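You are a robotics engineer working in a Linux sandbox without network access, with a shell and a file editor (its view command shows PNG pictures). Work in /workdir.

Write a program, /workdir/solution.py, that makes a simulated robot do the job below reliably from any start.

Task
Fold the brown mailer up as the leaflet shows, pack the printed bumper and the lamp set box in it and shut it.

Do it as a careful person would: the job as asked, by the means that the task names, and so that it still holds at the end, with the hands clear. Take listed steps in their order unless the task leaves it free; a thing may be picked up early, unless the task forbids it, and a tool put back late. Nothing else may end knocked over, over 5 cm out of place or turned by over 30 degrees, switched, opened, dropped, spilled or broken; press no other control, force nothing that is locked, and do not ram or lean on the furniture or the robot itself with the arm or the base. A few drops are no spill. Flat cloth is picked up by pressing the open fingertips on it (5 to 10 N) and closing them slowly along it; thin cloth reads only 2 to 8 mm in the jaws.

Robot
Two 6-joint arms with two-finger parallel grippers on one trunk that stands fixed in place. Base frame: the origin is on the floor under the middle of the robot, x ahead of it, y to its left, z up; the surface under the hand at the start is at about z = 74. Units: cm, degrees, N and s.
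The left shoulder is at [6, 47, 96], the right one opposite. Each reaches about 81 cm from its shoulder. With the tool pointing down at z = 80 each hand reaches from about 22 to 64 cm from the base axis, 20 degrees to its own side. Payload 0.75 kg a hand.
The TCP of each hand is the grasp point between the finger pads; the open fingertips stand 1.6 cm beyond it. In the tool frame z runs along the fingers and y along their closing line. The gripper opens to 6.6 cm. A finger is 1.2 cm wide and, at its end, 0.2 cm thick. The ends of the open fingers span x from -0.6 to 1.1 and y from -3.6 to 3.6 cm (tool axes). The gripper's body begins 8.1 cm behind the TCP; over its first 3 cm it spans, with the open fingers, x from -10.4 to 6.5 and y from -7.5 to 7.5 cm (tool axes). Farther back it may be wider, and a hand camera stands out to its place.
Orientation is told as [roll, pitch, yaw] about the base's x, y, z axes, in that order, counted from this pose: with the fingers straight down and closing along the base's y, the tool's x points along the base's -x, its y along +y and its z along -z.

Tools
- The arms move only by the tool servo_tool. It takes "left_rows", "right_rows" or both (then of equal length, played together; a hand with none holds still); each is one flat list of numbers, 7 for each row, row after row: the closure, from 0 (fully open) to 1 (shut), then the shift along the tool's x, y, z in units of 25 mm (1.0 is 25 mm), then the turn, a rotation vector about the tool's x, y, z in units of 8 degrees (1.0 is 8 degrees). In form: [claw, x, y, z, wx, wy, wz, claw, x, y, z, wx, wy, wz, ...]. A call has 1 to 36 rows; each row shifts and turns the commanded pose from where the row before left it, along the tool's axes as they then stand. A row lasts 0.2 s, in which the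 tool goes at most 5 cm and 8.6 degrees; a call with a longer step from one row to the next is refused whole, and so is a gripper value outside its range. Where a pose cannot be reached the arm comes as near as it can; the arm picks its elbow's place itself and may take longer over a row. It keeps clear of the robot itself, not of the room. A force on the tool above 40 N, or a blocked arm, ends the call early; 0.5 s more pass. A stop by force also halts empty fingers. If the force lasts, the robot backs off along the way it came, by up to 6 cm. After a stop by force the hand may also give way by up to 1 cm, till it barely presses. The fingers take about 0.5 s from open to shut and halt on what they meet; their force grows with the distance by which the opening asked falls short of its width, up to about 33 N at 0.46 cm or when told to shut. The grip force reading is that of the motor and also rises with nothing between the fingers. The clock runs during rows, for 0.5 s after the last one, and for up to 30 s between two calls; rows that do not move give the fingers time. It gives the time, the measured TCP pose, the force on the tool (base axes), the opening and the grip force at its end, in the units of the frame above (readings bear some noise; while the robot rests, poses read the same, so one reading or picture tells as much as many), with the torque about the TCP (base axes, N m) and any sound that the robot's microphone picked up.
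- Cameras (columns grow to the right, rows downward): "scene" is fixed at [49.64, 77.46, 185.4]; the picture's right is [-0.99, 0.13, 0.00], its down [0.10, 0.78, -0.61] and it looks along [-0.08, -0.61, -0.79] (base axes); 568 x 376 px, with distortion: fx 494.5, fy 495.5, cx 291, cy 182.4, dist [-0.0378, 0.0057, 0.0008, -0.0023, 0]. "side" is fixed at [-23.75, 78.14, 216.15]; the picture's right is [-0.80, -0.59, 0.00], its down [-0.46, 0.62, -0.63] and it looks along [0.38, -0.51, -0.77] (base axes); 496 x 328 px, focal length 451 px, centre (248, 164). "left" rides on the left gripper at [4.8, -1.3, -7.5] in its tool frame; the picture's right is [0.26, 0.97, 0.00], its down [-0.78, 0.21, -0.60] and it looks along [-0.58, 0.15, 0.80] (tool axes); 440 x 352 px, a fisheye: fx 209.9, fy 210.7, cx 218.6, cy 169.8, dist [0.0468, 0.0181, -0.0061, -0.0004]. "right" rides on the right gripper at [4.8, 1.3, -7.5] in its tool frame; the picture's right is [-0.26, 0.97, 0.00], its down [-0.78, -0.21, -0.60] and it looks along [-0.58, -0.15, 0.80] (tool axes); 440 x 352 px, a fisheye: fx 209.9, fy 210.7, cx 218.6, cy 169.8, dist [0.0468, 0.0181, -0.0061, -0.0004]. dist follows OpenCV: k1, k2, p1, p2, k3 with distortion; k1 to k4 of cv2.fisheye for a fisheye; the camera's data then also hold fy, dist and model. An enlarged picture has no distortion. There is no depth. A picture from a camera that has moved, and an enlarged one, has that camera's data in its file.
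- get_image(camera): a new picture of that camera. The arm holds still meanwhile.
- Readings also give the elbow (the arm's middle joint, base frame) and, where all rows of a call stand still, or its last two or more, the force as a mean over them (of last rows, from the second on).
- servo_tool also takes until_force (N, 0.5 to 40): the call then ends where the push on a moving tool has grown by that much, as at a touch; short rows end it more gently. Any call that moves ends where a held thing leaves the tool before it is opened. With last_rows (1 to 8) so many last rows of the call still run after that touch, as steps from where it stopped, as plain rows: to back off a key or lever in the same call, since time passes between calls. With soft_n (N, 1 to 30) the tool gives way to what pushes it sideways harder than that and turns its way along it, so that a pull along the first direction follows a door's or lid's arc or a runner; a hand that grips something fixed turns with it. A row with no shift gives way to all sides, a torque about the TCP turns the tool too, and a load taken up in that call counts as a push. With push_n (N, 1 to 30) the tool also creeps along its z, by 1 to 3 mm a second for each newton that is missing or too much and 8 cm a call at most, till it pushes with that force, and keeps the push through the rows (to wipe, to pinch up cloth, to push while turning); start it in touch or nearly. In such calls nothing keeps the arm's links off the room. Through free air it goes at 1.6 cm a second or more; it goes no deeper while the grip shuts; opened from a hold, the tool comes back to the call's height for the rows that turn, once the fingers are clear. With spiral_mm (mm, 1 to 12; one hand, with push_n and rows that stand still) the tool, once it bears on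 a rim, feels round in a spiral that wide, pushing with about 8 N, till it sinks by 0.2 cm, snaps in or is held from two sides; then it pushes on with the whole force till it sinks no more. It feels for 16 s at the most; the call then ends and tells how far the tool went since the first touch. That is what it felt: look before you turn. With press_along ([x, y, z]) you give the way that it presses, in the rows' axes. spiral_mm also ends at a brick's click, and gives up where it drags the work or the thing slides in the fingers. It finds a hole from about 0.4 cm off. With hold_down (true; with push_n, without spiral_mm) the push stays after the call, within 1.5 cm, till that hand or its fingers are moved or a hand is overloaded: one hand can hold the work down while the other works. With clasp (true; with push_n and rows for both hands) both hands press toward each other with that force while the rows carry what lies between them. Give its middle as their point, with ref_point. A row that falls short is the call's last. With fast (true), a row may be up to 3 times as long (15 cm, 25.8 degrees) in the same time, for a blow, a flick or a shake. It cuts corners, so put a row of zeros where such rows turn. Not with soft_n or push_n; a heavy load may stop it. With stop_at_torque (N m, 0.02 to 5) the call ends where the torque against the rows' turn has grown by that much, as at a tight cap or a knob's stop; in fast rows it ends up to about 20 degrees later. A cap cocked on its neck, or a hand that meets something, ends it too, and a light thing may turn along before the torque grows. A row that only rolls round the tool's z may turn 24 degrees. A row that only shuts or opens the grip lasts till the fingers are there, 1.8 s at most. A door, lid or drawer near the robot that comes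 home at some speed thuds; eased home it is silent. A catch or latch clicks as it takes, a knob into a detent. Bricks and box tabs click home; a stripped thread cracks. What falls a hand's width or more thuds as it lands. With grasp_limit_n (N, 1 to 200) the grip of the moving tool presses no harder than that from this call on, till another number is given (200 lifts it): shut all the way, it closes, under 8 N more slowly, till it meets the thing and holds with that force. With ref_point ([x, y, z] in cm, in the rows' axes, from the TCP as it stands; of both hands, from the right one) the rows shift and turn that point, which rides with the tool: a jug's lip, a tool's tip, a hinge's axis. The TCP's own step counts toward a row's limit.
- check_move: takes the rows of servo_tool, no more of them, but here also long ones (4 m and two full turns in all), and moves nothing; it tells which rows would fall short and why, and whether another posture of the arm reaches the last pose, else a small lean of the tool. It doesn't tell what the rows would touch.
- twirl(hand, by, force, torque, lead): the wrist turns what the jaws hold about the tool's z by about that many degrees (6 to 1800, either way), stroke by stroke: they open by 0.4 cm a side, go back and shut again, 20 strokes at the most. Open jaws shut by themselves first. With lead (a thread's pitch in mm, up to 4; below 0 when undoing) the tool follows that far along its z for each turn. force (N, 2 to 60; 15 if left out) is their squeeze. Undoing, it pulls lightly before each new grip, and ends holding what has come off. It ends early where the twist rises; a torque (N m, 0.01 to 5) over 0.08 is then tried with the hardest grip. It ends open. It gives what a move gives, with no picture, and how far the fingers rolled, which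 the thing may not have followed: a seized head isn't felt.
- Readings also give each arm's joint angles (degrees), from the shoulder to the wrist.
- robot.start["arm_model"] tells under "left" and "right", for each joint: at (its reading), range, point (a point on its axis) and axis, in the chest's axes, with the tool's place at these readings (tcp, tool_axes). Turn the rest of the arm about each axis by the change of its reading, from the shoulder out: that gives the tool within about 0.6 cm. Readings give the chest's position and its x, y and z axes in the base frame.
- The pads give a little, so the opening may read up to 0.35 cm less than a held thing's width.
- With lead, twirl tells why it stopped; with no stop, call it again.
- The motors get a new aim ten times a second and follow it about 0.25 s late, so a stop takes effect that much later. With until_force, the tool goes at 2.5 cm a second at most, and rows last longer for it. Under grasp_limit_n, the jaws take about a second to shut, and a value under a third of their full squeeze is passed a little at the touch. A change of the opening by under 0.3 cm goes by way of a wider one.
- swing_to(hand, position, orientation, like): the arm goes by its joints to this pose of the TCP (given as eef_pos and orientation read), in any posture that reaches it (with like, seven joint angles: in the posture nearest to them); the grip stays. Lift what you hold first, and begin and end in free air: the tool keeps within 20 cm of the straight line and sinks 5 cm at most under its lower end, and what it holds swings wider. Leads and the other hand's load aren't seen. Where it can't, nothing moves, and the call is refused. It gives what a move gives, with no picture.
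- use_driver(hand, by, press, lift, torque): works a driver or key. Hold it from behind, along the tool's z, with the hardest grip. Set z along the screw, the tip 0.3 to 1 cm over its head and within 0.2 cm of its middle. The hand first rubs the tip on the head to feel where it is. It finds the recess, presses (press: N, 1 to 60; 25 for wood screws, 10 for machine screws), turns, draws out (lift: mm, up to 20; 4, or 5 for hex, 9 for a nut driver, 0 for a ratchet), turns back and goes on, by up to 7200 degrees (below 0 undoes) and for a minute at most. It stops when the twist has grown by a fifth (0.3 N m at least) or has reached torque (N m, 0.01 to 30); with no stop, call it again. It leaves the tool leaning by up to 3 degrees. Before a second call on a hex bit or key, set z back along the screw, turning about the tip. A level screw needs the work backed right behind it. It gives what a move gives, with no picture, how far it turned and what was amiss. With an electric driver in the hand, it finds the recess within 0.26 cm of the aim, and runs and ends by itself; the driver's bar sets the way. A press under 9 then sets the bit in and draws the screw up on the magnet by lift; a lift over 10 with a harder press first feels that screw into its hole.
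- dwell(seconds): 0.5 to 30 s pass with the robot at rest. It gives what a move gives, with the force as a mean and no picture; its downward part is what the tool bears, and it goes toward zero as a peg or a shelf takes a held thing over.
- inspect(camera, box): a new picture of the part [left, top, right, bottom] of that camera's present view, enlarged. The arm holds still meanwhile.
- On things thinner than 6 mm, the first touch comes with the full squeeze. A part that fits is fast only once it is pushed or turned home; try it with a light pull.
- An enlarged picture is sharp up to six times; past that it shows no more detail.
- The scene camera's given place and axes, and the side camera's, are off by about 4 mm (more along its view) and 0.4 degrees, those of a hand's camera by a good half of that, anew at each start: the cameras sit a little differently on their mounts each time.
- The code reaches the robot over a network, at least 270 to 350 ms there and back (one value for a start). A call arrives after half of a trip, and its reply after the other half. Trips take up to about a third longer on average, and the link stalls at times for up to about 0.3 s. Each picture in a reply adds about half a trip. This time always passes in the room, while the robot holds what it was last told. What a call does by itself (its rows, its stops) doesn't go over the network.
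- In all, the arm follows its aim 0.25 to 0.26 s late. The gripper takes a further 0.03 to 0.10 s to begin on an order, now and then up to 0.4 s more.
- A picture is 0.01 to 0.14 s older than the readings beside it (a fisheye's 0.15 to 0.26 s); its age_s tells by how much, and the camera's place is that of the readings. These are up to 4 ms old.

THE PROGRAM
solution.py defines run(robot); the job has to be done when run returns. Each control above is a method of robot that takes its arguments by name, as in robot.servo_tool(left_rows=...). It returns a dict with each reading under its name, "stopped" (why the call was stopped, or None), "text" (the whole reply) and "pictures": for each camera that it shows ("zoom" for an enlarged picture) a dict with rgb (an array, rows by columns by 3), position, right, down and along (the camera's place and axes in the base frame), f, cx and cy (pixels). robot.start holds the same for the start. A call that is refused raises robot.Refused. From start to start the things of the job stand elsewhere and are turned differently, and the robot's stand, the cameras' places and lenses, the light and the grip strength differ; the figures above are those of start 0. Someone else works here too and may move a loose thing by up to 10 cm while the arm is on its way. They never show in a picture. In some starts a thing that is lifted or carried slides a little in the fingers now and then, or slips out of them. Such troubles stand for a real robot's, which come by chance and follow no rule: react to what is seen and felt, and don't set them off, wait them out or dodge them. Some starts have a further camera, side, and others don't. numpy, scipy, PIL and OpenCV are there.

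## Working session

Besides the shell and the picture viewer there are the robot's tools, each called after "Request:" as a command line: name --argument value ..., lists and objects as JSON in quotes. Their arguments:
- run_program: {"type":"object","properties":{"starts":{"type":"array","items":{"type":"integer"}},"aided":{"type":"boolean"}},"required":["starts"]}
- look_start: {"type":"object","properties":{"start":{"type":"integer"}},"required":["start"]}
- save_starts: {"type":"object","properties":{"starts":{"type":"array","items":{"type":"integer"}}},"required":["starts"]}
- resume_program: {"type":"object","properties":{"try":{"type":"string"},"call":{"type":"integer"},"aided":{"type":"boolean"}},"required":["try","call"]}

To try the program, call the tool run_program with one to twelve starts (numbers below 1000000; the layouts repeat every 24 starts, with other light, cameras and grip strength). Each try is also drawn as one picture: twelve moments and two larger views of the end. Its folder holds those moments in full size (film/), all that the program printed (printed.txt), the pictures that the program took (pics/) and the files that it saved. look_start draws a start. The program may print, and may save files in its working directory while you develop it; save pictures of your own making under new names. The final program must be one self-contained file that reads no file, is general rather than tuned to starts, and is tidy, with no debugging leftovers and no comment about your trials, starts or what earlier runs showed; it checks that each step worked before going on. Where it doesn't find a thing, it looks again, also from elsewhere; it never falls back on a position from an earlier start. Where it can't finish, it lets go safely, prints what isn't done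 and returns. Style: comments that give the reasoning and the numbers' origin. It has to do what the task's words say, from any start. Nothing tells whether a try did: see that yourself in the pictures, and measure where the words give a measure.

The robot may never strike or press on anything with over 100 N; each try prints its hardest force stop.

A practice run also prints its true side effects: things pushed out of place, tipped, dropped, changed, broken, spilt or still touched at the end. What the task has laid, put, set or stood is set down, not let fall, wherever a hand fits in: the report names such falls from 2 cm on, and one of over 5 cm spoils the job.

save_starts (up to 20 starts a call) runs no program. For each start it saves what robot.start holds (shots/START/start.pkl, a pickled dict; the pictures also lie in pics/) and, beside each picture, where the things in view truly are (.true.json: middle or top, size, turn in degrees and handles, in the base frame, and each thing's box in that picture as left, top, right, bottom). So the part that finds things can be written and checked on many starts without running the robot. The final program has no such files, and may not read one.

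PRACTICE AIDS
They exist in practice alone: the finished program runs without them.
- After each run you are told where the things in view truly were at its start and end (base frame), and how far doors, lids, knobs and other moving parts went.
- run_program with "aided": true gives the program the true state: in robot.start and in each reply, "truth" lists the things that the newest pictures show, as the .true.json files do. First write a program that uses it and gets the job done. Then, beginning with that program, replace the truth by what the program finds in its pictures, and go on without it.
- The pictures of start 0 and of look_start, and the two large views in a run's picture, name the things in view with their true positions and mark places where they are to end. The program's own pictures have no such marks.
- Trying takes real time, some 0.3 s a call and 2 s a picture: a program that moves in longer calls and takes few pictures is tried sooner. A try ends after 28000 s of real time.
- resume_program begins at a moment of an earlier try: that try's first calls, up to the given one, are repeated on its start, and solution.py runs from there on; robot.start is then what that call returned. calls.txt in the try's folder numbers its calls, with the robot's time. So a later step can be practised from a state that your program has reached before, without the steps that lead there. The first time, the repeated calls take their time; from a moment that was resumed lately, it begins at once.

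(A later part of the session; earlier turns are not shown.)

View /tmp/sc0.png

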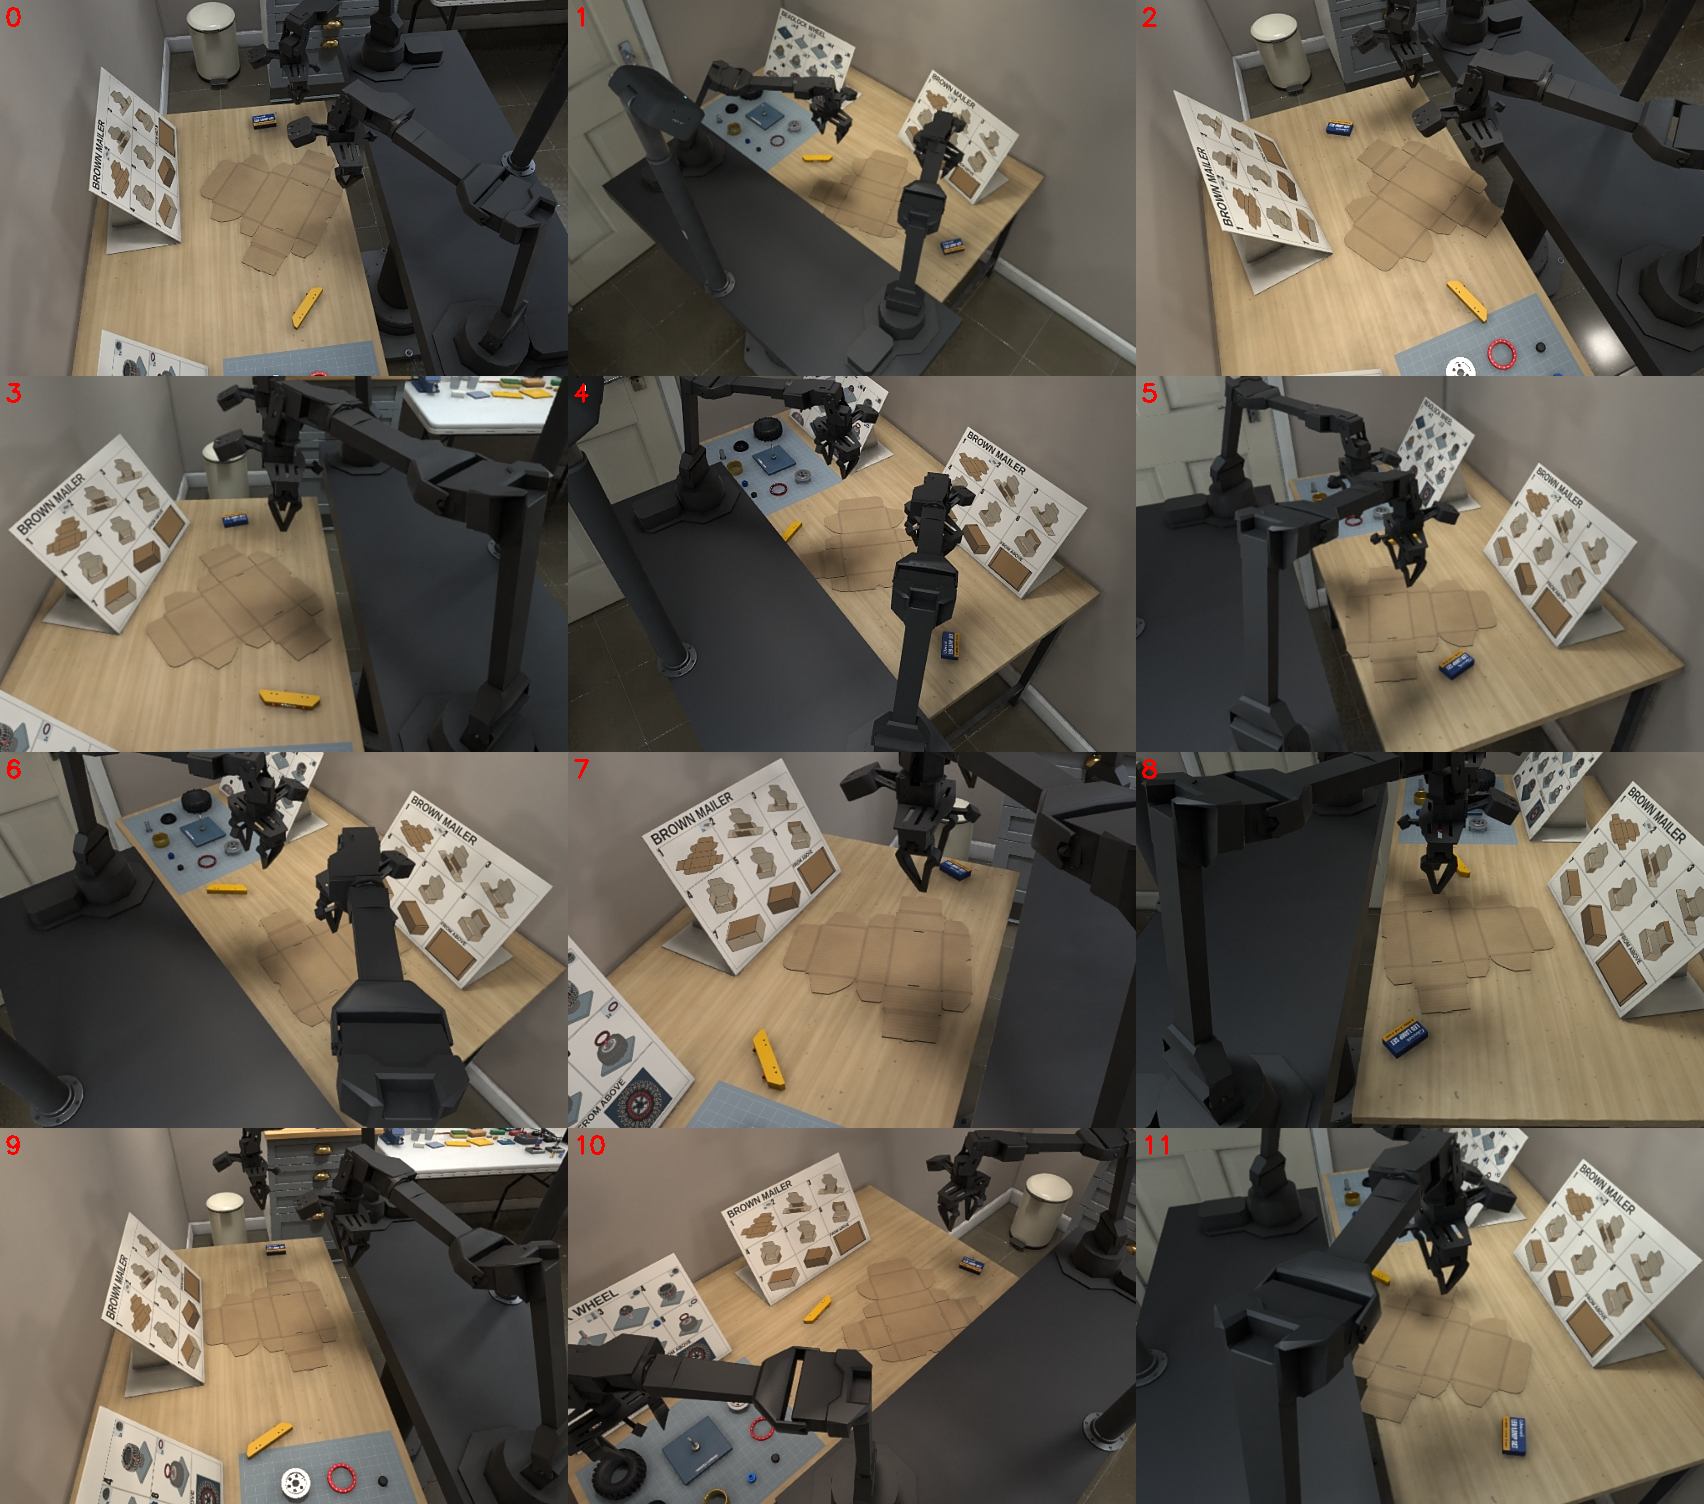

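View /tmp/sc1.png

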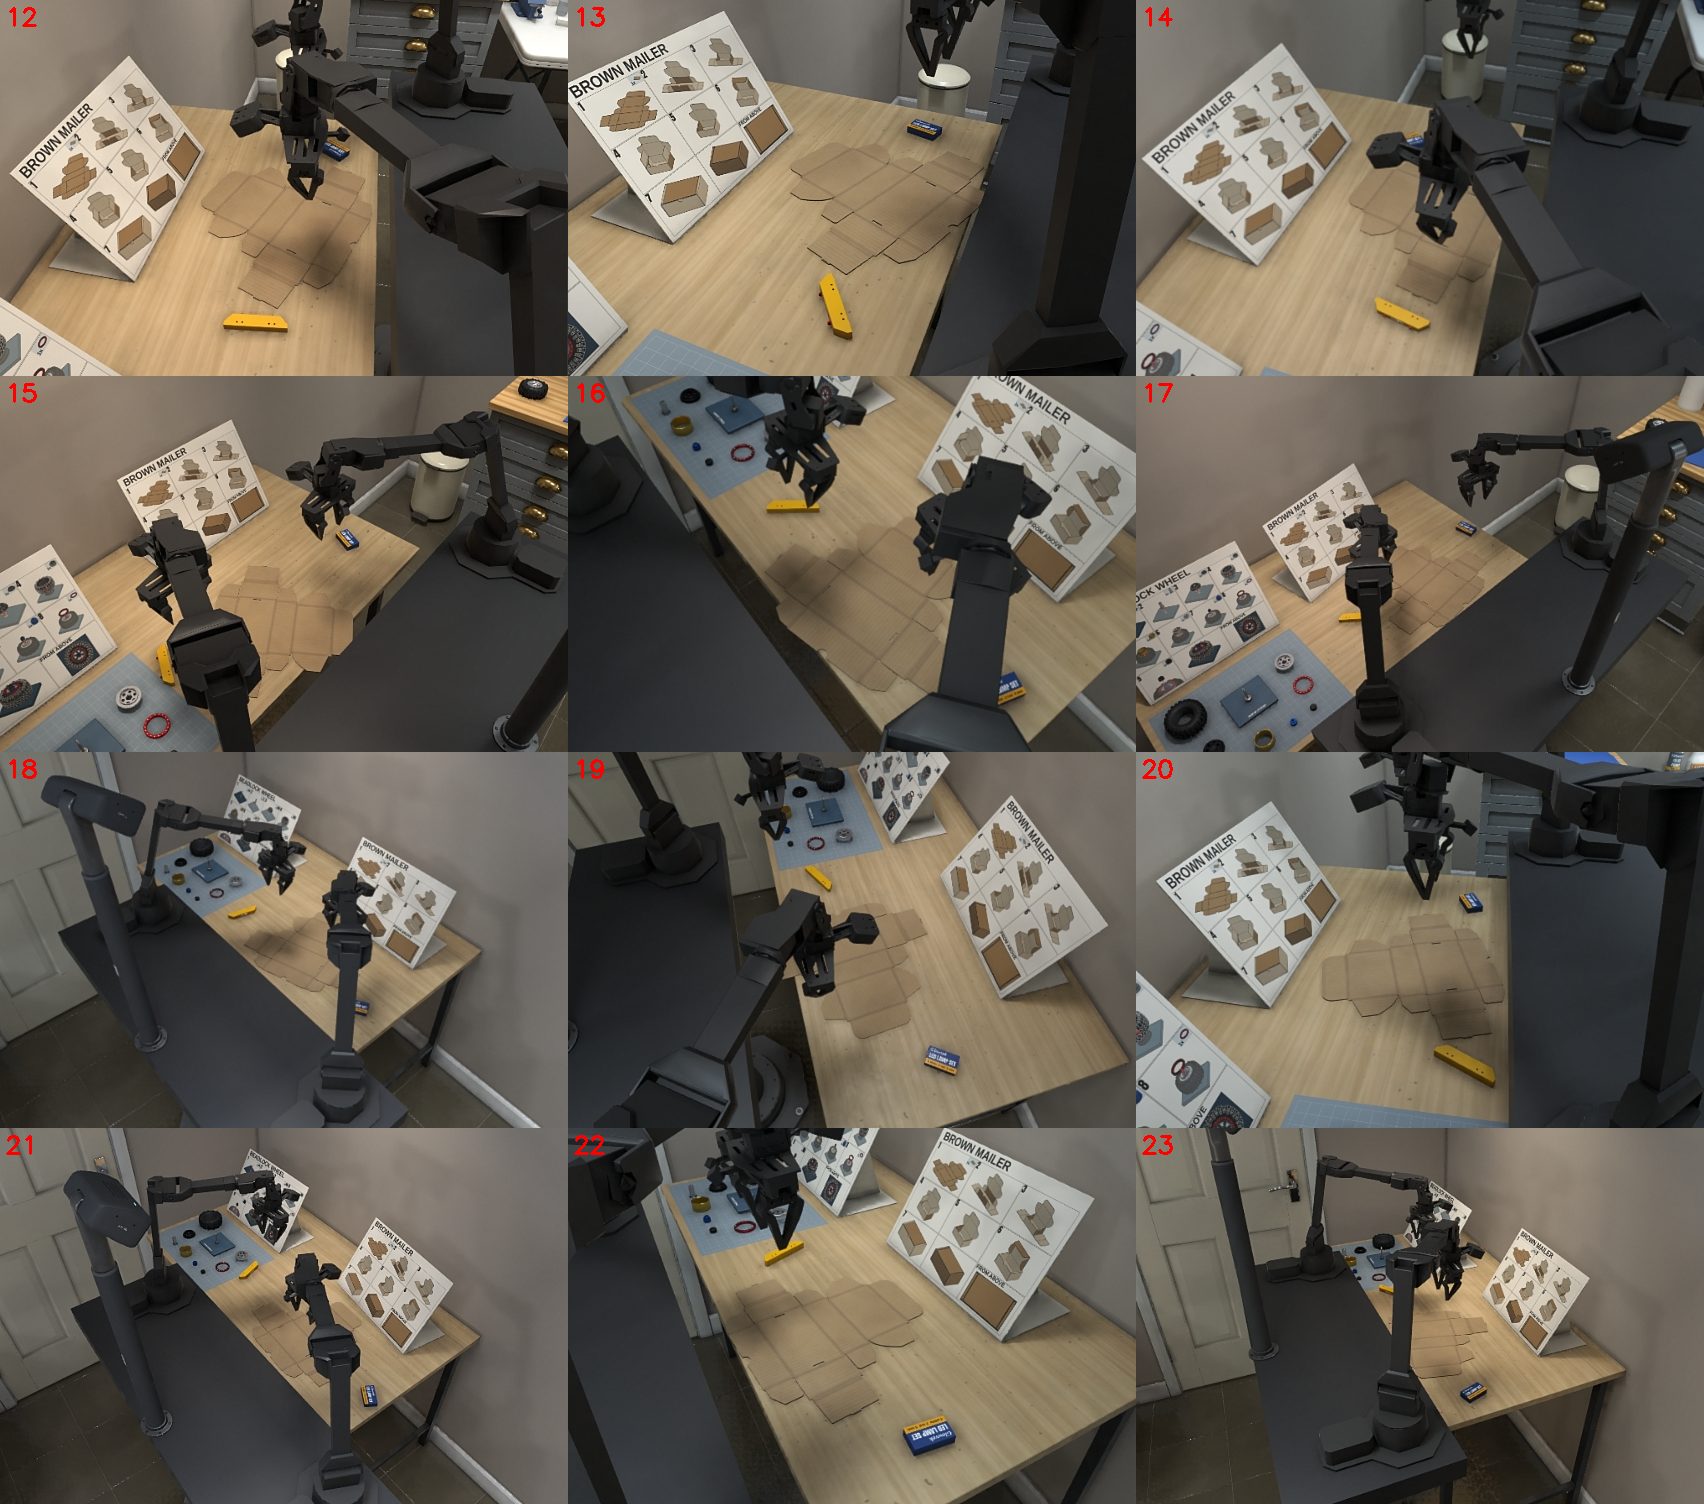

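```bash
cd /workdir; cat > solution.py <<'E'
import numpy as np, pickle
def run(robot):
    print(robot.start.keys())
    for t in robot.start.get('truth',[]): print(t)
    r=robot.inspect(camera='scene',box=[60,0,260,230])
    print(r.keys(), {k:(v if k!='rgb' else v.shape) for k,v in r['pictures']['zoom'].items()})
    r=robot.inspect(camera='scene',box=[100,60,180,140])
    r=robot.inspect(camera='scene',box=[150,20,250,110])
    r=robot.inspect(camera='scene',box=[110,110,230,220])
    r=robot.inspect(camera='scene',box=[200,130,430,300])
    r=robot.inspect(camera='scene',box=[300,130,420,220])
    r=robot.inspect(camera='scene',box=[300,210,420,300])
    r=robot.inspect(camera='scene',box=[170,260,250,350])
E
```

```text
(no output)
```

Request:
run_program --starts '[7]' --aided true

```text
start 7: the program ran to its end; ended at 4 s after 8 calls; force stops 0; side effects: none; picture: runs/003_start7/film.png
truly, at the start (base frame, cm): brown mailer middle [35.4, 0.2, 74.1], turned -77.0 degrees; printed bumper middle [50.4, 33.4, 74.8], turned 136.0 degrees; brown mailer inside top [35.8, 0.2, 74.3], turned -77.0 degrees; lamp set box middle [35.5, -34.4, 74.9], turned -30.0 degrees; brown mailer left wall top middle [32.1, 14.8, 74.1], turned to -0.0 degrees (shut 90.0, open 0.0); brown mailer left inner wall middle [31.4, 17.8, 74.1], turned to -0.0 degrees (shut 90.0, open 0.0); brown mailer left outer wall middle [32.8, 11.6, 74.1], turned to -0.0 degrees (shut 90.0, open 0.0); brown mailer left front ear middle [25.3, 8.8, 74.1], turned to -0.0 degrees (shut 90.0, open 0.0); brown mailer left back ear middle [40.7, 12.4, 74.1], turned to 0.0 degrees (shut 90.0, open 0.0); brown mailer right front ear middle [30.1, -12.1, 74.1], turned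 to -0.0 degrees (shut 90.0, open 0.0); brown mailer right wall top middle [38.8, -14.4, 74.1], turned to -0.0 degrees (shut 90.0, open 0.0); brown mailer right outer wall middle [38.1, -11.3, 74.1], turned to -0.0 degrees (shut 90.0, open 0.0); brown mailer right inner wall middle [39.5, -17.5, 74.1], turned to -0.0 degrees (shut 90.0, open 0.0); brown mailer left lid wing middle [48.8, 13.3, 74.1], turned to 0.0 degrees (shut 90.0, open 0.0); brown mailer front wall middle [27.6, -1.6, 74.1], turned to 0.0 degrees (shut 90.0, open 0.0); brown mailer back wall middle [43.3, 2.0, 74.1], turned to -0.0 degrees (shut 90.0, open 0.0)
truly, at the end (base frame, cm): brown mailer middle [35.4, 0.2, 74.1], turned -77.0 degrees; printed bumper middle [50.4, 33.4, 74.8], turned 136.0 degrees; brown mailer inside top [35.8, 0.2, 74.3], turned -77.0 degrees; lamp set box middle [35.5, -34.4, 74.9], turned -30.0 degrees; brown mailer left wall top middle [32.1, 14.8, 74.1], turned to -0.0 degrees (shut 90.0, open 0.0); brown mailer left inner wall middle [31.4, 17.8, 74.1], turned to -0.0 degrees (shut 90.0, open 0.0); brown mailer left outer wall middle [32.8, 11.6, 74.1], turned to -0.0 degrees (shut 90.0, open 0.0); brown mailer left front ear middle [25.3, 8.8, 74.1], turned to -0.0 degrees (shut 90.0, open 0.0); brown mailer left back ear middle [40.7, 12.4, 74.1], turned to 0.0 degrees (shut 90.0, open 0.0); brown mailer right front ear middle [30.1, -12.1, 74.1], turned to -0.0 degrees (shut 90.0, open 0.0); brown mailer right wall top middle [38.8, -14.4, 74.1], turned to -0.0 degrees (shut 90.0, open 0.0); brown mailer right outer wall middle [38.1, -11.3, 74.1], turned to -0.0 degrees (shut 90.0, open 0.0); brown mailer right inner wall middle [39.5, -17.5, 74.1], turned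 to -0.0 degrees (shut 90.0, open 0.0); brown mailer left lid wing middle [48.8, 13.3, 74.1], turned to 0.0 degrees (shut 90.0, open 0.0); brown mailer front wall middle [27.6, -1.6, 74.1], turned to 0.0 degrees (shut 90.0, open 0.0); brown mailer back wall middle [43.3, 2.0, 74.1], turned to -0.0 degrees (shut 90.0, open 0.0)
truly, parts that move: brown mailer left wall top turns from 90 (shut) to 0 (open) degrees: -0 at the start, -0 to -0 on the way, -0 at the end; brown mailer left inner wall turns from 90 (shut) to 0 (open) degrees: -0 at the start, -0 to -0 on the way, -0 at the end; brown mailer left outer wall turns from 90 (shut) to 0 (open) degrees: -0 at the start, -0 to -0 on the way, -0 at the end; brown mailer left front ear turns from 90 (shut) to 0 (open) degrees: -0 at the start, -0 to -0 on the way, -0 at the end; brown mailer left back ear turns from 90 (shut) to 0 (open) degrees: 0 at the start, 0 to 0 on the way, 0 at the end; brown mailer right front ear turns from 90 (shut) to 0 (open) degrees: -0 at the start, -0 to -0 on the way, -0 at the end; brown mailer right wall top turns from 90 (shut) to 0 (open) degrees: -0 at the start, -0 to -0 on the way, -0 at the end; brown mailer right outer wall turns from 90 (shut) to 0 (open) degrees: -0 at the start, -0 to -0 on the way, -0 at the end
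ndles': [[30.9, 19.9, 74.1]], 'moves': 'turns', 'axis': [0.97, 0.22, 0.0], 'pivot': [32.0, 15.1, 74.1], 'now': -0.0, 'shut_open': [90.0, 0.0]}
{'name': 'brown mailer left outer wall', 'centre': [32.8, 11.6, 74.1], 'moves': 'turns', 'axis': [0.97, 0.22, 0.0], 'pivot': [33.5, 8.8, 74.1], 'now': -0.0, 'shut_open': [90.0, 0.0]}
{'name': 'brown mailer left front ear', 'centre': [25.3, 8.8, 74.1], 'handles': [[25.3, 10.6, 74.1]], 'moves': 'turns', 'axis': [0.97, 0.22, 0.0], 'pivot': [25.6, 6.6, 74.1], 'now': -0.0, 'shut_open': [90.0, 0.0]}
{'name': 'brown mailer left back ear', 'centre': [40.7, 12.4, 74.1], 'handles': [[40.0, 14.0, 74.1]], 'moves': 'turns', 'axis': [0.97, 0.22, 0.0], 'pivot': [41.4, 10.3, 74.1], 'now': 0.0, 'shut_open': [90.0, 0.0]}
{'name': 'brown mailer right front ear', 'centre': [30.1, -12.1, 74.1], 'handles': [[30.9, -13.7, 74.1]], 'moves': 'turns', 'axis': [-0.97, -0.22, 0.0], 'pivot': [29.4, -9.9, 74.1], 'now': -0.0, 'shut_open': [90.0, 0.0]}
{'name': 'brown mailer right wall top', 'centre': [38.8, -14.4, 74.1], 'moves': 'turns', 'axis': [-0.97, -0.22, 0.0], 'pivot': [38.7, -14.1, 74.1], 'now': -0.0, 'shut_open': [90.0, 0.0]}
{'name': 'brown mailer right outer wall', 'centre': [38.1, -11.3, 74.1], 'moves': 'turns', 'axis': [-0.97, -0.22, 0.0], 'pivot': [37.4, -8.4, 74.1], 'now': -0.0, 'shut_open': [90.0, 0.0]}
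{'name': 'brown mailer right inner wall', 'centre': [39.5, -17.5, 74.1], 'handles': [[40.0, -19.5, 74.1]], 'moves': 'turns', 'axis': [-0.97, -0.22, 0.0], 'pivot': [38.9, -14.8, 74.1], 'now': -0.0, 'shut_open': [90.0, 0.0]}
{'name': 'brown mailer left lid wing', 'centre': [48.8, 13.3, 74.1], 'handles': [[49.3, 15.5, 74.1]], 'moves': 'turns', 'axis': [0.97, 0.22, 0.0], 'pivot': [49.1, 11.2, 74.1], 'now': 0.0, 'shut_open': [90.0, 0.0]}
{'name': 'brown mailer front wall', 'centre': [27.6, -1.6, 74.1], 'moves': 'turns', 'axis': [-0.22, 0.97, 0.0], 'pivot': [30.4, -1.0, 74.1], 'now': 0.0, 'shut_open': [90.0, 0.0]}
{'name': 'brown mailer back wall', 'centre': [43.3, 2.0, 74.1], 'moves': 'turns', 'axis': [0.22, -0.97, 0.0], 'pivot': [40.5, 1.3, 74.1], 'now': -0.0, 'shut_open': [90.0, 0.0]}
dict_keys(['stopped', 'text', '1.62 times; it has an f, cx and cy of its own', 'truth', 'pictures']) {'position': array([ 19.6 ,  73.27, 140.54]), 'right': array([-0.9305, -0.3664,  0.    ]), 'down': array([-0.233 ,  0.5916, -0.7718]), 'along': array([ 0.2828, -0.7182, -0.6358]), 'f': 803.6, 'cx': 485.3, 'cy': 299.0, 'age_s': 0.019, 'rgb': (377, 568, 3)}
```

```bash
cd /workdir; ls -R runs/003_start7 | head -60; cat runs/003_start7/calls.txt; python3 -c "
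import cv2,glob,numpy as np
fs=sorted(glob.glob('runs/003_start7/pics/*zoom*.png'))
ims=[cv2.imread(f) for f in fs]
print([i.shape for i in ims])
cv2.imwrite('/tmp/a.png',np.vstack([np.hstack(ims[0:2]),np.hstack(ims[2:4])]))
cv2.imwrite('/tmp/b.png',np.vstack([np.hstack(ims[4:6]),np.hstack(ims[6:8])]))
"
```

```text
runs/003_start7:
calls.txt
film
film.png
pics
printed.txt
solution.py

runs/003_start7/film:
00_0s.png
01_0s.png
02_0s.png
03_0s.png
04_0s.png
05_0s.png
06_4s.png
07_4s.png
08_4s.png
09_4s.png
10_4s.png
11_4s.png

runs/003_start7/pics:
000_left.json
000_left.png
000_right.json
000_right.png
000_scene.json
000_scene.png
000_side.json
000_side.png
001_zoom.json
001_zoom.png
002_zoom.json
002_zoom.png
003_zoom.json
003_zoom.png
004_zoom.json
004_zoom.png
005_zoom.json
005_zoom.png
006_zoom.json
006_zoom.png
007_zoom.json
007_zoom.png
008_zoom.json
008_zoom.png
1 0.2 s inspect
2 0.7 s inspect
3 1.2 s inspect
4 1.7 s inspect
5 2.2 s inspect
6 2.7 s inspect
7 3.2 s inspect
8 3.6 s inspect
[(377, 568, 3), (377, 568, 3), (377, 568, 3), (377, 568, 3), (377, 568, 3), (377, 568, 3), (377, 568, 3), (377, 568, 3)]
```

View /tmp/a.png

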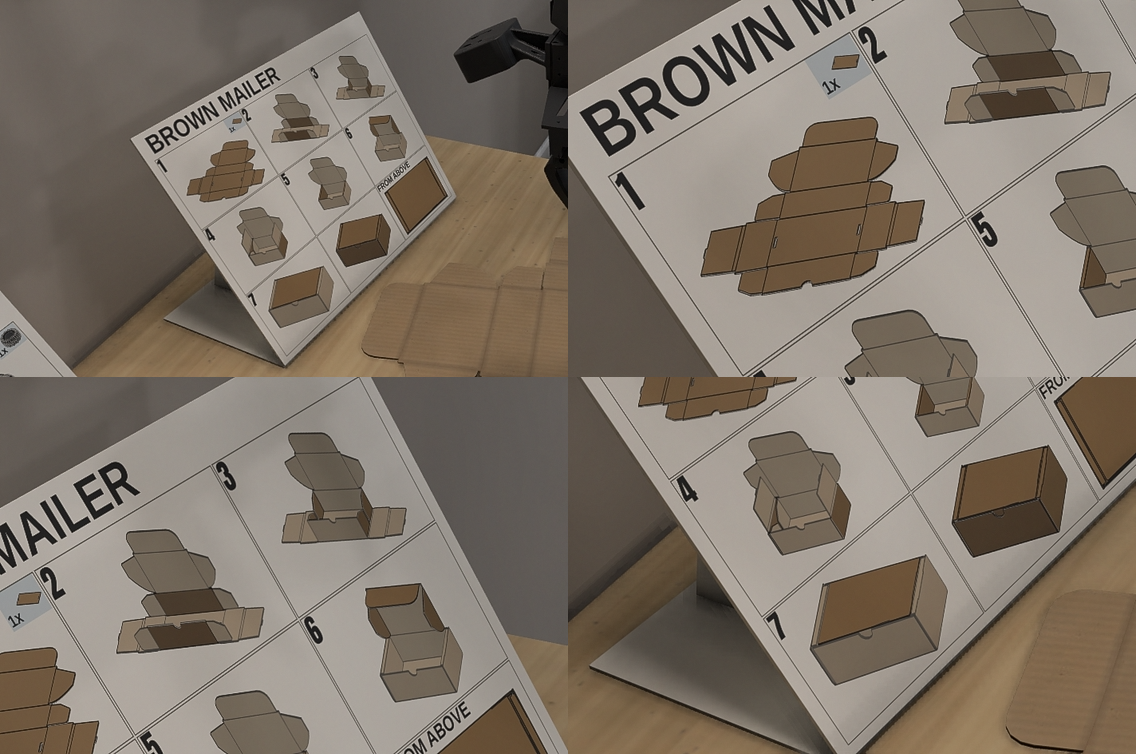

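View /tmp/b.png

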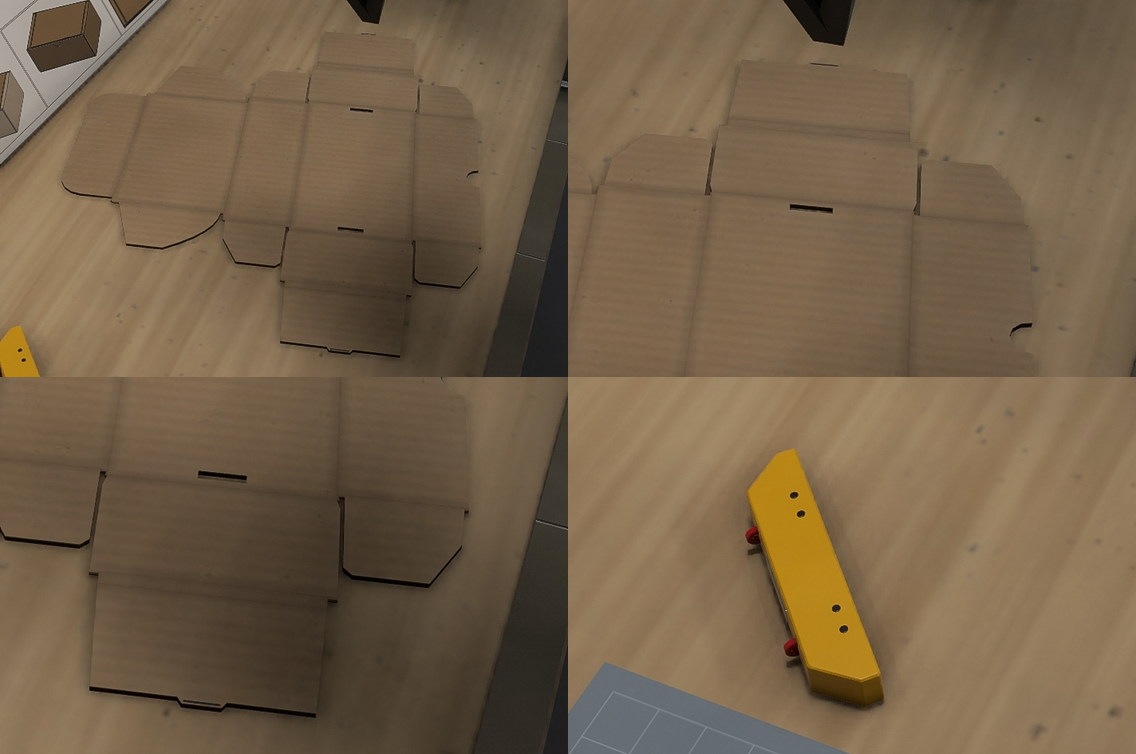

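```bash
cd /workdir; cat > /tmp/g.py <<'E'
import pickle,cv2,numpy as np,json,collections
acc=collections.defaultdict(list)
for s in range(24):
    d=pickle.load(open(f'shots/{s}/start.pkl','rb'))
    T={}
    for c in d['pictures']:
        for t in json.load(open(f'shots/{s}/pics/000_{c}.true.json'))['things']: T[t['name']]=t
    m=T['brown mailer']; a=np.radians(m['yaw']+90)
    R=np.array([[np.cos(a),-np.sin(a),0],[np.sin(a),np.cos(a),0],[0,0,1]])
    c=np.array(m['centre'])
    for n,t in T.items():
        if 'moves' in t:
            acc[n,'c'].append(R.T@(np.array(t['centre'])-c)); acc[n,'p'].append(R.T@(np.array(t['pivot'])-c))
            acc[n,'ax'].append(R.T@np.array(t['axis']))
            if 'handles' in t: acc[n,'h'].append(R.T@(np.array(t['handles'][0])-c))
    if 'brown mailer inside' in T: acc['inside','c'].append(R.T@(np.array(T['brown mailer inside']['top'])-c))
    print(s,round(m['yaw']+90), m['centre'][:2], d['pictures']['side']['position'], d['pictures']['side']['f'],d['pictures']['scene']['f'])
for k in sorted(acc):
    v=np.array(acc[k]); 
    if k[1]!='ax': print(k,len(v),v.mean(0).round(2)[:2],v.std(0).round(2)[:2])
for s in range(24,40):
    d=pickle.load(open(f'shots/{s}/start.pkl','rb'))
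    t=[t for t in json.load(open(f'shots/{s}/pics/000_scene.true.json'))['things'] if t['name']=='brown mailer']
    print(s,list(d['pictures']),d['pictures']['scene']['position'],t and (t[0]['centre'],t[0]['yaw']+90,t[0]['size']))
E
python3 /tmp/g.py; which gcc cc g++; python3 -c "import cv2,scipy,numpy;print(cv2.__version__,scipy.__version__,numpy.__version__)"; python3 -c "import matplotlib"
```

```text
0 -32 [40.6, -0.1] [-23.75  78.14 216.15] 450.6 494.5
1 19 [35.4, -9.5] [ 12.93 -56.32 162.97] 403.5 495.0
2 32 [38.2, -2.9] [  2.13  38.14 159.6 ] 394.7 388.8
3 35 [38.5, 1.7] [ -85.08 -127.71  211.29] 450.6 425.9
4 64 [38.9, 5.5] [ 66.24  48.08 158.89] 308.8 495.0
5 -14 [37.4, -5.8] [ 79.02 -32.69 159.55] 323.1 495.0
6 -6 [37.9, 1.3] [ 11.21  50.17 164.65] 362.9 410.3
7 13 [35.4, 0.2] [ 53.55 -63.23 153.2 ] 358.4 495.0
8 8 [32.1, 0.4] [ 36.41  80.19 136.07] 434.1 461.0
9 4 [37.9, -11.2] [ -28.52 -119.06  193.75] 450.6 352.7
10 -27 [31.7, 1.8] [ -8.1  -25.61 170.12] 297.0 418.6
11 -34 [32.3, 1.4] [ 27.17  65.24 148.92] 359.2 436.0
12 -21 [34.9, -3.2] [ 18.7  -69.2  143.67] 412.8 428.1
13 -20 [32.1, 2.6] [ 60.21 -65.35 131.53] 405.9 495.0
14 -10 [35.6, -12.5] [ 80.51  18.11 159.02] 328.1 417.1
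15 214 [43.9, 8.3] [ 22.73 -50.1  161.02] 325.2 495.0
16 13 [35.7, -4.7] [-21.13 -75.31 218.27] 450.6 495.0
17 6 [34.3, -2.3] [ 70.73 -81.02 174.55] 450.6 495.0
18 18 [37.1, 3.1] [ -5.48 -44.65 149.11] 390.0 495.0
19 -86 [46.2, 12.6] [ 82.68  51.61 159.86] 398.7 388.3
20 19 [31.3, -2.0] [  43.06 -142.8   172.1 ] 450.6 442.2
21 -3 [34.4, 7.7] [ 29.7   77.   153.88] 351.3 495.0
22 5 [36.4, -5.0] [ -9.7   42.23 187.26] 450.6 475.0
23 256 [34.7, 4.3] [  4.11 -69.29 135.9 ] 416.0 495.0
('brown mailer back wall', 'c') 21 [ 8.05 -0.  ] [0.05 0.05]
('brown mailer back wall', 'p') 21 [ 5.14 -0.  ] [0.04 0.06]
('brown mailer front wall', 'c') 19 [-8.03  0.01] [0.03 0.05]
('brown mailer front wall', 'p') 19 [-5.15  0.  ] [0.03 0.05]
('brown mailer left back ear', 'c') 19 [ 7.92 10.73] [0.06 0.06]
('brown mailer left back ear', 'h') 19 [ 7.53 12.43] [0.07 0.05]
('brown mailer left back ear', 'p') 19 [8.13 8.48] [0.06 0.06]
('brown mailer left front ear', 'c') 20 [-7.91 10.74] [0.05 0.05]
('brown mailer left front ear', 'h') 20 [-7.51 12.44] [0.08 0.05]
('brown mailer left front ear', 'p') 20 [-8.12  8.51] [0.05 0.05]
('brown mailer left inner wall', 'c') 19 [ 0.03 18.14] [0.1  0.04]
('brown mailer left inner wall', 'h') 19 [ 0.03 20.21] [0.1  0.03]
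('brown mailer left inner wall', 'p') 19 [ 0.02 15.31] [0.09 0.04]
('brown mailer left lid wing', 'c') 16 [15.99  9.78] [0.07 0.08]
('brown mailer left lid wing', 'h') 16 [16.99 11.76] [0.06 0.09]
('brown mailer left lid wing', 'p') 16 [15.78  7.69] [0.05 0.08]
('brown mailer left outer wall', 'c') 21 [-0.   11.75] [0.06 0.04]
('brown mailer left outer wall', 'p') 21 [0.01 8.82] [0.05 0.04]
('brown mailer left wall top', 'c') 19 [ 0.02 14.99] [0.09 0.03]
('brown mailer left wall top', 'p') 19 [1.000e-02 1.463e+01] [0.08 0.04]
('brown mailer lid', 'c') 8 [1.592e+01 1.000e-02] [0.04 0.07]
('brown mailer lid', 'p') 8 [10.93  0.02] [0.02 0.06]
('brown mailer right back ear', 'c') 17 [  7.9  -10.78] [0.04 0.05]
('brown mailer right back ear', 'h') 17 [  7.49 -12.45] [0.05 0.04]
('brown mailer right back ear', 'p') 17 [ 8.1  -8.51] [0.04 0.05]
('brown mailer right front ear', 'c') 20 [ -7.94 -10.74] [0.05 0.05]
('brown mailer right front ear', 'h') 20 [ -7.55 -12.44] [0.06 0.05]
('brown mailer right front ear', 'p') 20 [-8.14 -8.49] [0.06 0.04]
('brown mailer right inner wall', 'c') 21 [ -0.04 -18.13] [0.08 0.04]
('brown mailer right inner wall', 'h') 21 [ -0.04 -20.22] [0.09 0.05]
('brown mailer right inner wall', 'p') 21 [ -0.03 -15.31] [0.07 0.03]
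('brown mailer right lid wing', 'c') 11 [15.95 -9.83] [0.05 0.08]
('brown mailer right lid wing', 'h') 11 [ 16.97 -11.85] [0.05 0.1 ]
('brown mailer right lid wing', 'p') 11 [15.75 -7.74] [0.04 0.08]
('brown mailer right outer wall', 'c') 24 [-1.000e-02 -1.176e+01] [0.06 0.04]
('brown mailer right outer wall', 'p') 24 [-0.02 -8.84] [0.05 0.04]
('brown mailer right wall top', 'c') 22 [ -0.04 -14.98] [0.07 0.04]
('brown mailer right wall top', 'p') 22 [ -0.03 -14.63] [0.07 0.04]
('brown mailer tuck flap', 'c') 4 [2.342e+01 1.000e-02] [0.02 0.06]
('brown mailer tuck flap', 'h') 4 [ 2.523e+01 -2.000e-02] [0.03 0.06]
('brown mailer tuck flap', 'p') 4 [ 2.09e+01 -1.00e-02] [0.04 0.05]
('inside', 'c') 24 [ 0.39 -0.01] [0.03 0.04]
24 ['scene', 'right', 'left', 'side'] [ 15.35 -70.35 187.35] ([40.6, -0.1, 74.1], -32.0, [17.6, 10.3, 0.3])
25 ['scene', 'right', 'left', 'side'] [ 22.87  58.56 143.5 ] ([35.4, -9.5, 74.1], 19.0, [17.6, 10.3, 0.3])
26 ['scene', 'right', 'left', 'side'] [ 34.62 -75.57 135.12] ([38.2, -2.9, 74.1], 32.0, [17.6, 10.3, 0.3])
27 ['scene', 'right', 'left', 'side'] [ 17.4   72.26 145.96] ([38.5, 1.7, 74.1], 35.0, [17.6, 10.3, 0.3])
28 ['scene', 'right', 'left', 'side'] [ -6.63  35.54 165.67] ([38.9, 5.5, 74.1], 64.0, [17.6, 10.3, 0.3])
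29 ['scene', 'right', 'left', 'side'] [-19.2  -41.46 139.55] ([37.4, -5.8, 74.1], -14.0, [17.6, 10.3, 0.3])
30 ['scene', 'right', 'left', 'side'] [ 26.75  68.62 154.07] ([37.9, 1.3, 74.1], -6.0, [17.6, 10.3, 0.3])
31 ['scene', 'right', 'left', 'side'] [ 22.41  74.37 139.84] ([35.4, 0.2, 74.1], 13.0, [17.6, 10.3, 0.3])
32 ['scene', 'right', 'left', 'side'] [  21.38 -101.55  162.21] ([32.1, 0.4, 74.1], 8.0, [17.6, 10.3, 0.3])
33 ['scene', 'right', 'left', 'side'] [  6.97 -99.84 170.51] ([37.9, -11.2, 74.1], 4.0, [17.6, 10.3, 0.3])
34 ['scene', 'right', 'left', 'side'] [ 57.22  55.3  150.63] ([31.7, 1.8, 74.1], -27.0, [17.6, 10.3, 0.3])
35 ['scene', 'right', 'left', 'side'] [-32.97  66.67 222.96] ([32.3, 1.4, 74.1], -34.0, [17.6, 10.3, 0.3])
36 ['scene', 'right', 'left', 'side'] [ 24.71  57.81 146.43] ([34.9, -3.2, 74.1], -21.0, [17.6, 10.3, 0.3])
37 ['scene', 'right', 'left', 'side'] [ 40.22  75.62 135.69] ([32.1, 2.6, 74.1], -20.0, [17.6, 10.3, 0.3])
38 ['scene', 'right', 'left', 'side'] [   1.22 -104.05  151.23] ([35.6, -12.5, 74.1], -10.0, [17.6, 10.3, 0.3])
39 ['scene', 'right', 'left', 'side'] [ 23.6  -65.82 146.9 ] ([43.9, 8.3, 74.1], 214.0, [17.6, 10.3, 0.3])
4.12.0 1.16.1 2.3.5which: no gcc in (/usr/local/sbin:/usr/local/bin:/usr/sbin:/usr/bin:/sbin:/bin)
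which: no cc in (/usr/local/sbin:/usr/local/bin:/usr/sbin:/usr/bin:/sbin:/bin)
which: no g++ in (/usr/local/sbin:/usr/local/bin:/usr/sbin:/usr/bin:/sbin:/bin)
Traceback (most recent call last):
  File "<string>", line 1, in <module>
    import matplotlib
ModuleNotFoundError: No module named 'matplotlib'
```

```bash
cd /workdir
mkdir -p dev; cat > dev/p1.py <<'E'
import numpy as np, pickle, time
from scipy.spatial.transform import Rotation as Rot
R0=np.diag([-1.,1,-1])
def ori(o): return Rot.from_euler('xyz',o,degrees=True).as_matrix()@R0
def rows(p0,R0_,p1,R1,claw,n):
    out=[];p=p0;R=R0_
    w=Rot.from_matrix(R0_.T@R1).as_rotvec()
    for i in range(1,n+1):
        pn=p0+(p1-p0)*i/n; Rn=R0_@Rot.from_rotvec(w*i/n).as_matrix()
        out+=[claw,*(R.T@(pn-p)/2.5),*(np.degrees(w/n)/8)]
        p,R=pn,Rn
    return [float(x) for x in out]
def run(robot):
    s=robot.start
    cmd={h:(np.array(s[h+'_eef_pos']),ori(s[h+'_orientation'])) for h in('left','right')}
    def go(h,p,o,claw,n,**k):
        t=time.time()
        r=robot.servo_tool(**{h+'_rows':rows(*cmd[h],np.array(p,float),ori(o),claw,n)},**k)
        cmd[h]=(np.array(p,float),ori(o))
        print(h,p,o,'->',r[h+'_eef_pos'],r[h+'_orientation'],r[h+'_contact_force'],r['clock'],r['stopped'],round(time.time()-t,2),list(r.get('pictures',{})))
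        return r
    def zoom(cam,p,half):
        c=s['pictures'][cam];d=np.array(p)-c['position'];z=d@c['along']
        u=c['cx']+c['f']*(d@c['right'])/z;v=c['cy']+c['f']*(d@c['down'])/z;w=half*c['f']/z
        t=time.time()
        robot.inspect(camera=cam,box=[int(u-1.5*w),int(v-w),int(u+1.5*w),int(v+w)])
        print('zoom',time.time()-t)
    r=go('left',[40,35,100],[0,0,0],0,12)
    print(r['text'])
    r=go('right',[38,0,88],[0,0,0],0,12)
    for i in range(3): go('right',[38,0,88],[0,0,0],0,2)
    for yaw,claw in ((21,0),(111,0),(111,1),(21,1)):
        go('right',[38,0,88],[0,-50*0,yaw],claw,16)
        zoom('scene',[38,0,96],13)
        zoom('scene',[38,0,90],6)
    r=robot.check_move(right_rows=[0,0,0,20,0,0,0]); print(r)
    r=robot.dwell(seconds=1); print(r['text'])
E
cp dev/p1.py solution.py
```

```text
(no output)
```

Request:
run_program --starts '[13]'

```text
start 13: the program ran to its end; ended at 34 s after 19 calls; force stops 0; side effects: none; picture: runs/004_start13/film.png
truly, at the start (base frame, cm): brown mailer middle [32.1, 2.6, 74.1], turned -110.0 degrees; printed bumper middle [33.8, 30.9, 74.8], turned 129.0 degrees; brown mailer inside top [32.5, 2.5, 74.3], turned -110.0 degrees; lamp set box middle [36.5, -24.6, 74.9], turned 167.0 degrees; brown mailer right outer wall middle [28.1, -8.4, 74.1], turned to -0.0 degrees (shut 90.0, open 0.0); brown mailer right wall top middle [27.0, -11.5, 74.1], turned to -0.0 degrees (shut 90.0, open 0.0); brown mailer right inner wall middle [25.9, -14.4, 74.1], turned to -0.0 degrees (shut 90.0, open 0.0); brown mailer left front ear middle [28.3, 15.4, 74.1], turned to -0.0 degrees (shut 90.0, open 0.0); brown mailer right front ear middle [21.0, -4.8, 74.1], turned to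 -0.0 degrees (shut 90.0, open 0.0); brown mailer front wall middle [24.6, 5.4, 74.1], turned to 0.0 degrees (shut 90.0, open 0.0); brown mailer right back ear middle [35.9, -10.2, 74.1], turned to 0.0 degrees (shut 90.0, open 0.0); brown mailer left outer wall middle [36.1, 13.7, 74.1], turned to -0.0 degrees (shut 90.0, open 0.0); brown mailer left wall top middle [37.2, 16.7, 74.1], turned to -0.0 degrees (shut 90.0, open 0.0); brown mailer back wall middle [39.7, -0.1, 74.1], turned to -0.0 degrees (shut 90.0, open 0.0); brown mailer left inner wall middle [38.3, 19.7, 74.1], turned to -0.0 degrees (shut 90.0, open 0.0); brown mailer right lid wing middle [43.8, -12.0, 74.1], turned to 0.0 degrees (shut 90.0, open 0.0)
truly, at the end (base frame, cm): brown mailer middle [32.1, 2.6, 74.1], turned -110.0 degrees; printed bumper middle [33.8, 30.9, 74.8], turned 129.0 degrees; brown mailer inside top [32.5, 2.5, 74.3], turned -110.0 degrees; lamp set box middle [36.5, -24.6, 74.9], turned 167.0 degrees; brown mailer back wall middle [39.7, -0.1, 74.1], turned to -0.0 degrees (shut 90.0, open 0.0); brown mailer lid middle [47.1, -2.8, 74.1], turned to -0.0 degrees (shut 90.0, open 0.0); brown mailer right back ear middle [35.9, -10.2, 74.1], turned to 0.0 degrees (shut 90.0, open 0.0); brown mailer left back ear middle [43.2, 10.0, 74.1], turned to 0.0 degrees (shut 90.0, open 0.0); brown mailer right outer wall middle [28.1, -8.4, 74.1], turned to -0.0 degrees (shut 90.0, open 0.0); brown mailer left outer wall middle [36.1, 13.7, 74.1], turned to -0.0 degrees (shut 90.0, open 0.0); brown mailer right lid wing middle [43.8, -12.0, 74.1], turned to 0.0 degrees (shut 90.0, open 0.0); brown mailer left lid wing middle [50.5, 6.4, 74.1], turned to 0.0 degrees (shut 90.0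, open 0.0); brown mailer front wall middle [24.6, 5.4, 74.1], turned to 0.0 degrees (shut 90.0, open 0.0); brown mailer right wall top middle [27.0, -11.5, 74.1], turned to -0.0 degrees (shut 90.0, open 0.0); brown mailer left wall top middle [37.2, 16.7, 74.1], turned to -0.0 degrees (shut 90.0, open 0.0); brown mailer tuck flap middle [54.2, -5.4, 74.1], turned to -0.0 degrees (shut 90.0, open 0.0)
truly, parts that move: brown mailer right outer wall turns from 90 (shut) to 0 (open) degrees: -0 at the start, -0 to -0 on the way, -0 at the end; brown mailer right wall top turns from 90 (shut) to 0 (open) degrees: -0 at the start, -0 to -0 on the way, -0 at the end; brown mailer right inner wall turns from 90 (shut) to 0 (open) degrees: -0 at the start, -0 to -0 on the way, -0 at the end; brown mailer left front ear turns from 90 (shut) to 0 (open) degrees: -0 at the start, -0 to -0 on the way, -0 at the end; brown mailer right front ear turns from 90 (shut) to 0 (open) degrees: -0 at the start, -0 to -0 on the way, -0 at the end; brown mailer front wall turns from 90 (shut) to 0 (open) degrees: 0 at the start, 0 to 0 on the way, 0 at the end; brown mailer right back ear turns from 90 (shut) to 0 (open) degrees: 0 at the start, 0 to 0 on the way, 0 at the end; brown mailer left outer wall turns from 90 (shut) to 0 (open) degrees: -0 at the start, -0 to -0 on the way, -0 at the end
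0]
right_width: 6.61
right_grasp_force: 0.1
right_joint angles: [60.5, 17.3, 0.0, 65.4, 0.2, 98.0, 60.4]
right_elbow: [13.26, -34.21, 122.93]
left joints allow a turn about the tool's z of: [190.0, -150.0]
chest position: [0.01, -0.01, 96.0]
chest axes: [[1.0, 0.0, 0.0], [0.0, 1.0, 0.0], [0.0, 0.0, 1.0]]
right [38, 0, 88] [0, 0, 0] -> [37.87, 0.15, 88.33] [0.3, -0.1, 0.2] [-15.7, -21.8, -2.4] 6.7 None 1.43 []
right [38, 0, 88] [0, 0, 0] -> [37.91, 0.19, 88.3] [0.3, -0.1, 0.1] [-15.3, -20.0, -2.8] 7.9 None 0.83 []
right [38, 0, 88] [0, 0, 0] -> [37.94, 0.19, 88.32] [0.3, -0.1, 0.1] [-13.5, -19.3, -1.5] 9.2 None 0.61 []
right [38, 0, 88] [0, 0, 0] -> [37.96, 0.19, 88.32] [0.3, -0.1, 0.1] [-12.8, -16.8, -1.6] 10.4 None 0.64 []
right [38, 0, 88] [0, 0, 21] -> [37.98, 0.16, 88.31] [0.2, -0.1, 20.8] [-11.8, -16.1, -1.0] 14.4 None 1.73 []
zoom 1.1095454692840576
zoom 0.718529224395752
right [38, 0, 88] [0, 0, 111] -> [38.0, 0.08, 88.35] [0.1, 0.0, 110.4] [-8.1, -10.1, 1.3] 19.5 None 1.8 []
zoom 0.9726970195770264
zoom 0.5919270515441895
right [38, 0, 88] [0, 0, 111] -> [38.03, 0.15, 88.27] [-0.1, -0.1, 110.9] [-1.1, -2.2, 1.8] 25.1 None 1.69 []
zoom 0.9197211265563965
zoom 0.501671314239502
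right [38, 0, 88] [0, 0, 21] -> [38.02, 0.12, 88.31] [0.1, 0.1, 21.2] [-15.1, -23.2, -2.5] 30.2 None 1.77 []
zoom 1.0246825218200684
zoom 0.7650883197784424
{'stopped': None, 'text': 'right hand would fall short: row 1 (row 1: joint 2 at its end (1 is at the shoulder); short by 28.2 cm and 0.0 degrees; no clear posture reaches the last pose from here)', 'right hand would fall short': 'row 1 (row 1: joint 2 at its end (1 is at the shoulder); short by 28.2 cm and 0.0 degrees; no clear posture reaches the last pose from here)', 'pictures': {}}
clock: 33.6
left_eef_pos: [39.9, 35.04, 100.02]
left_orientation: [-0.5, 0.3, 0.3]
left_contact_force: [-0.9, -0.1, 0.8]
left_mean force: [-1.5, 0.28, 0.54]
left_torque: [0.06, 0.04, 0.05]
left_width: 6.61
left_grasp_force: 0.0
left_joint angles: [19.1, 1.2, 0.0, 100.1, 0.6, 78.8, 19.3]
left_elbow: [12.51, 44.55, 125.96]
right_eef_pos: [38.07, 0.14, 88.34]
right_orientation: [0.1, 0.0, 21.1]
right_contact_force: [-11.8, -17.2, -1.0]
right_mean force: [-12.6, -18.78, -1.7]
right_torque: [0.22, -0.06, 0.09]
right_width: 0.03
right_grasp_force: 21.3
right_joint angles: [55.8, 51.0, 0.0, 42.7, 0.1, 86.3, 34.6]
right_elbow: [21.37, -24.59, 110.3]
chest position: [0.01, -0.01, 96.0]
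chest axes: [[1.0, 0.0, 0.0], [0.0, 1.0, 0.0], [0.0, 0.0, 1.0]]
```

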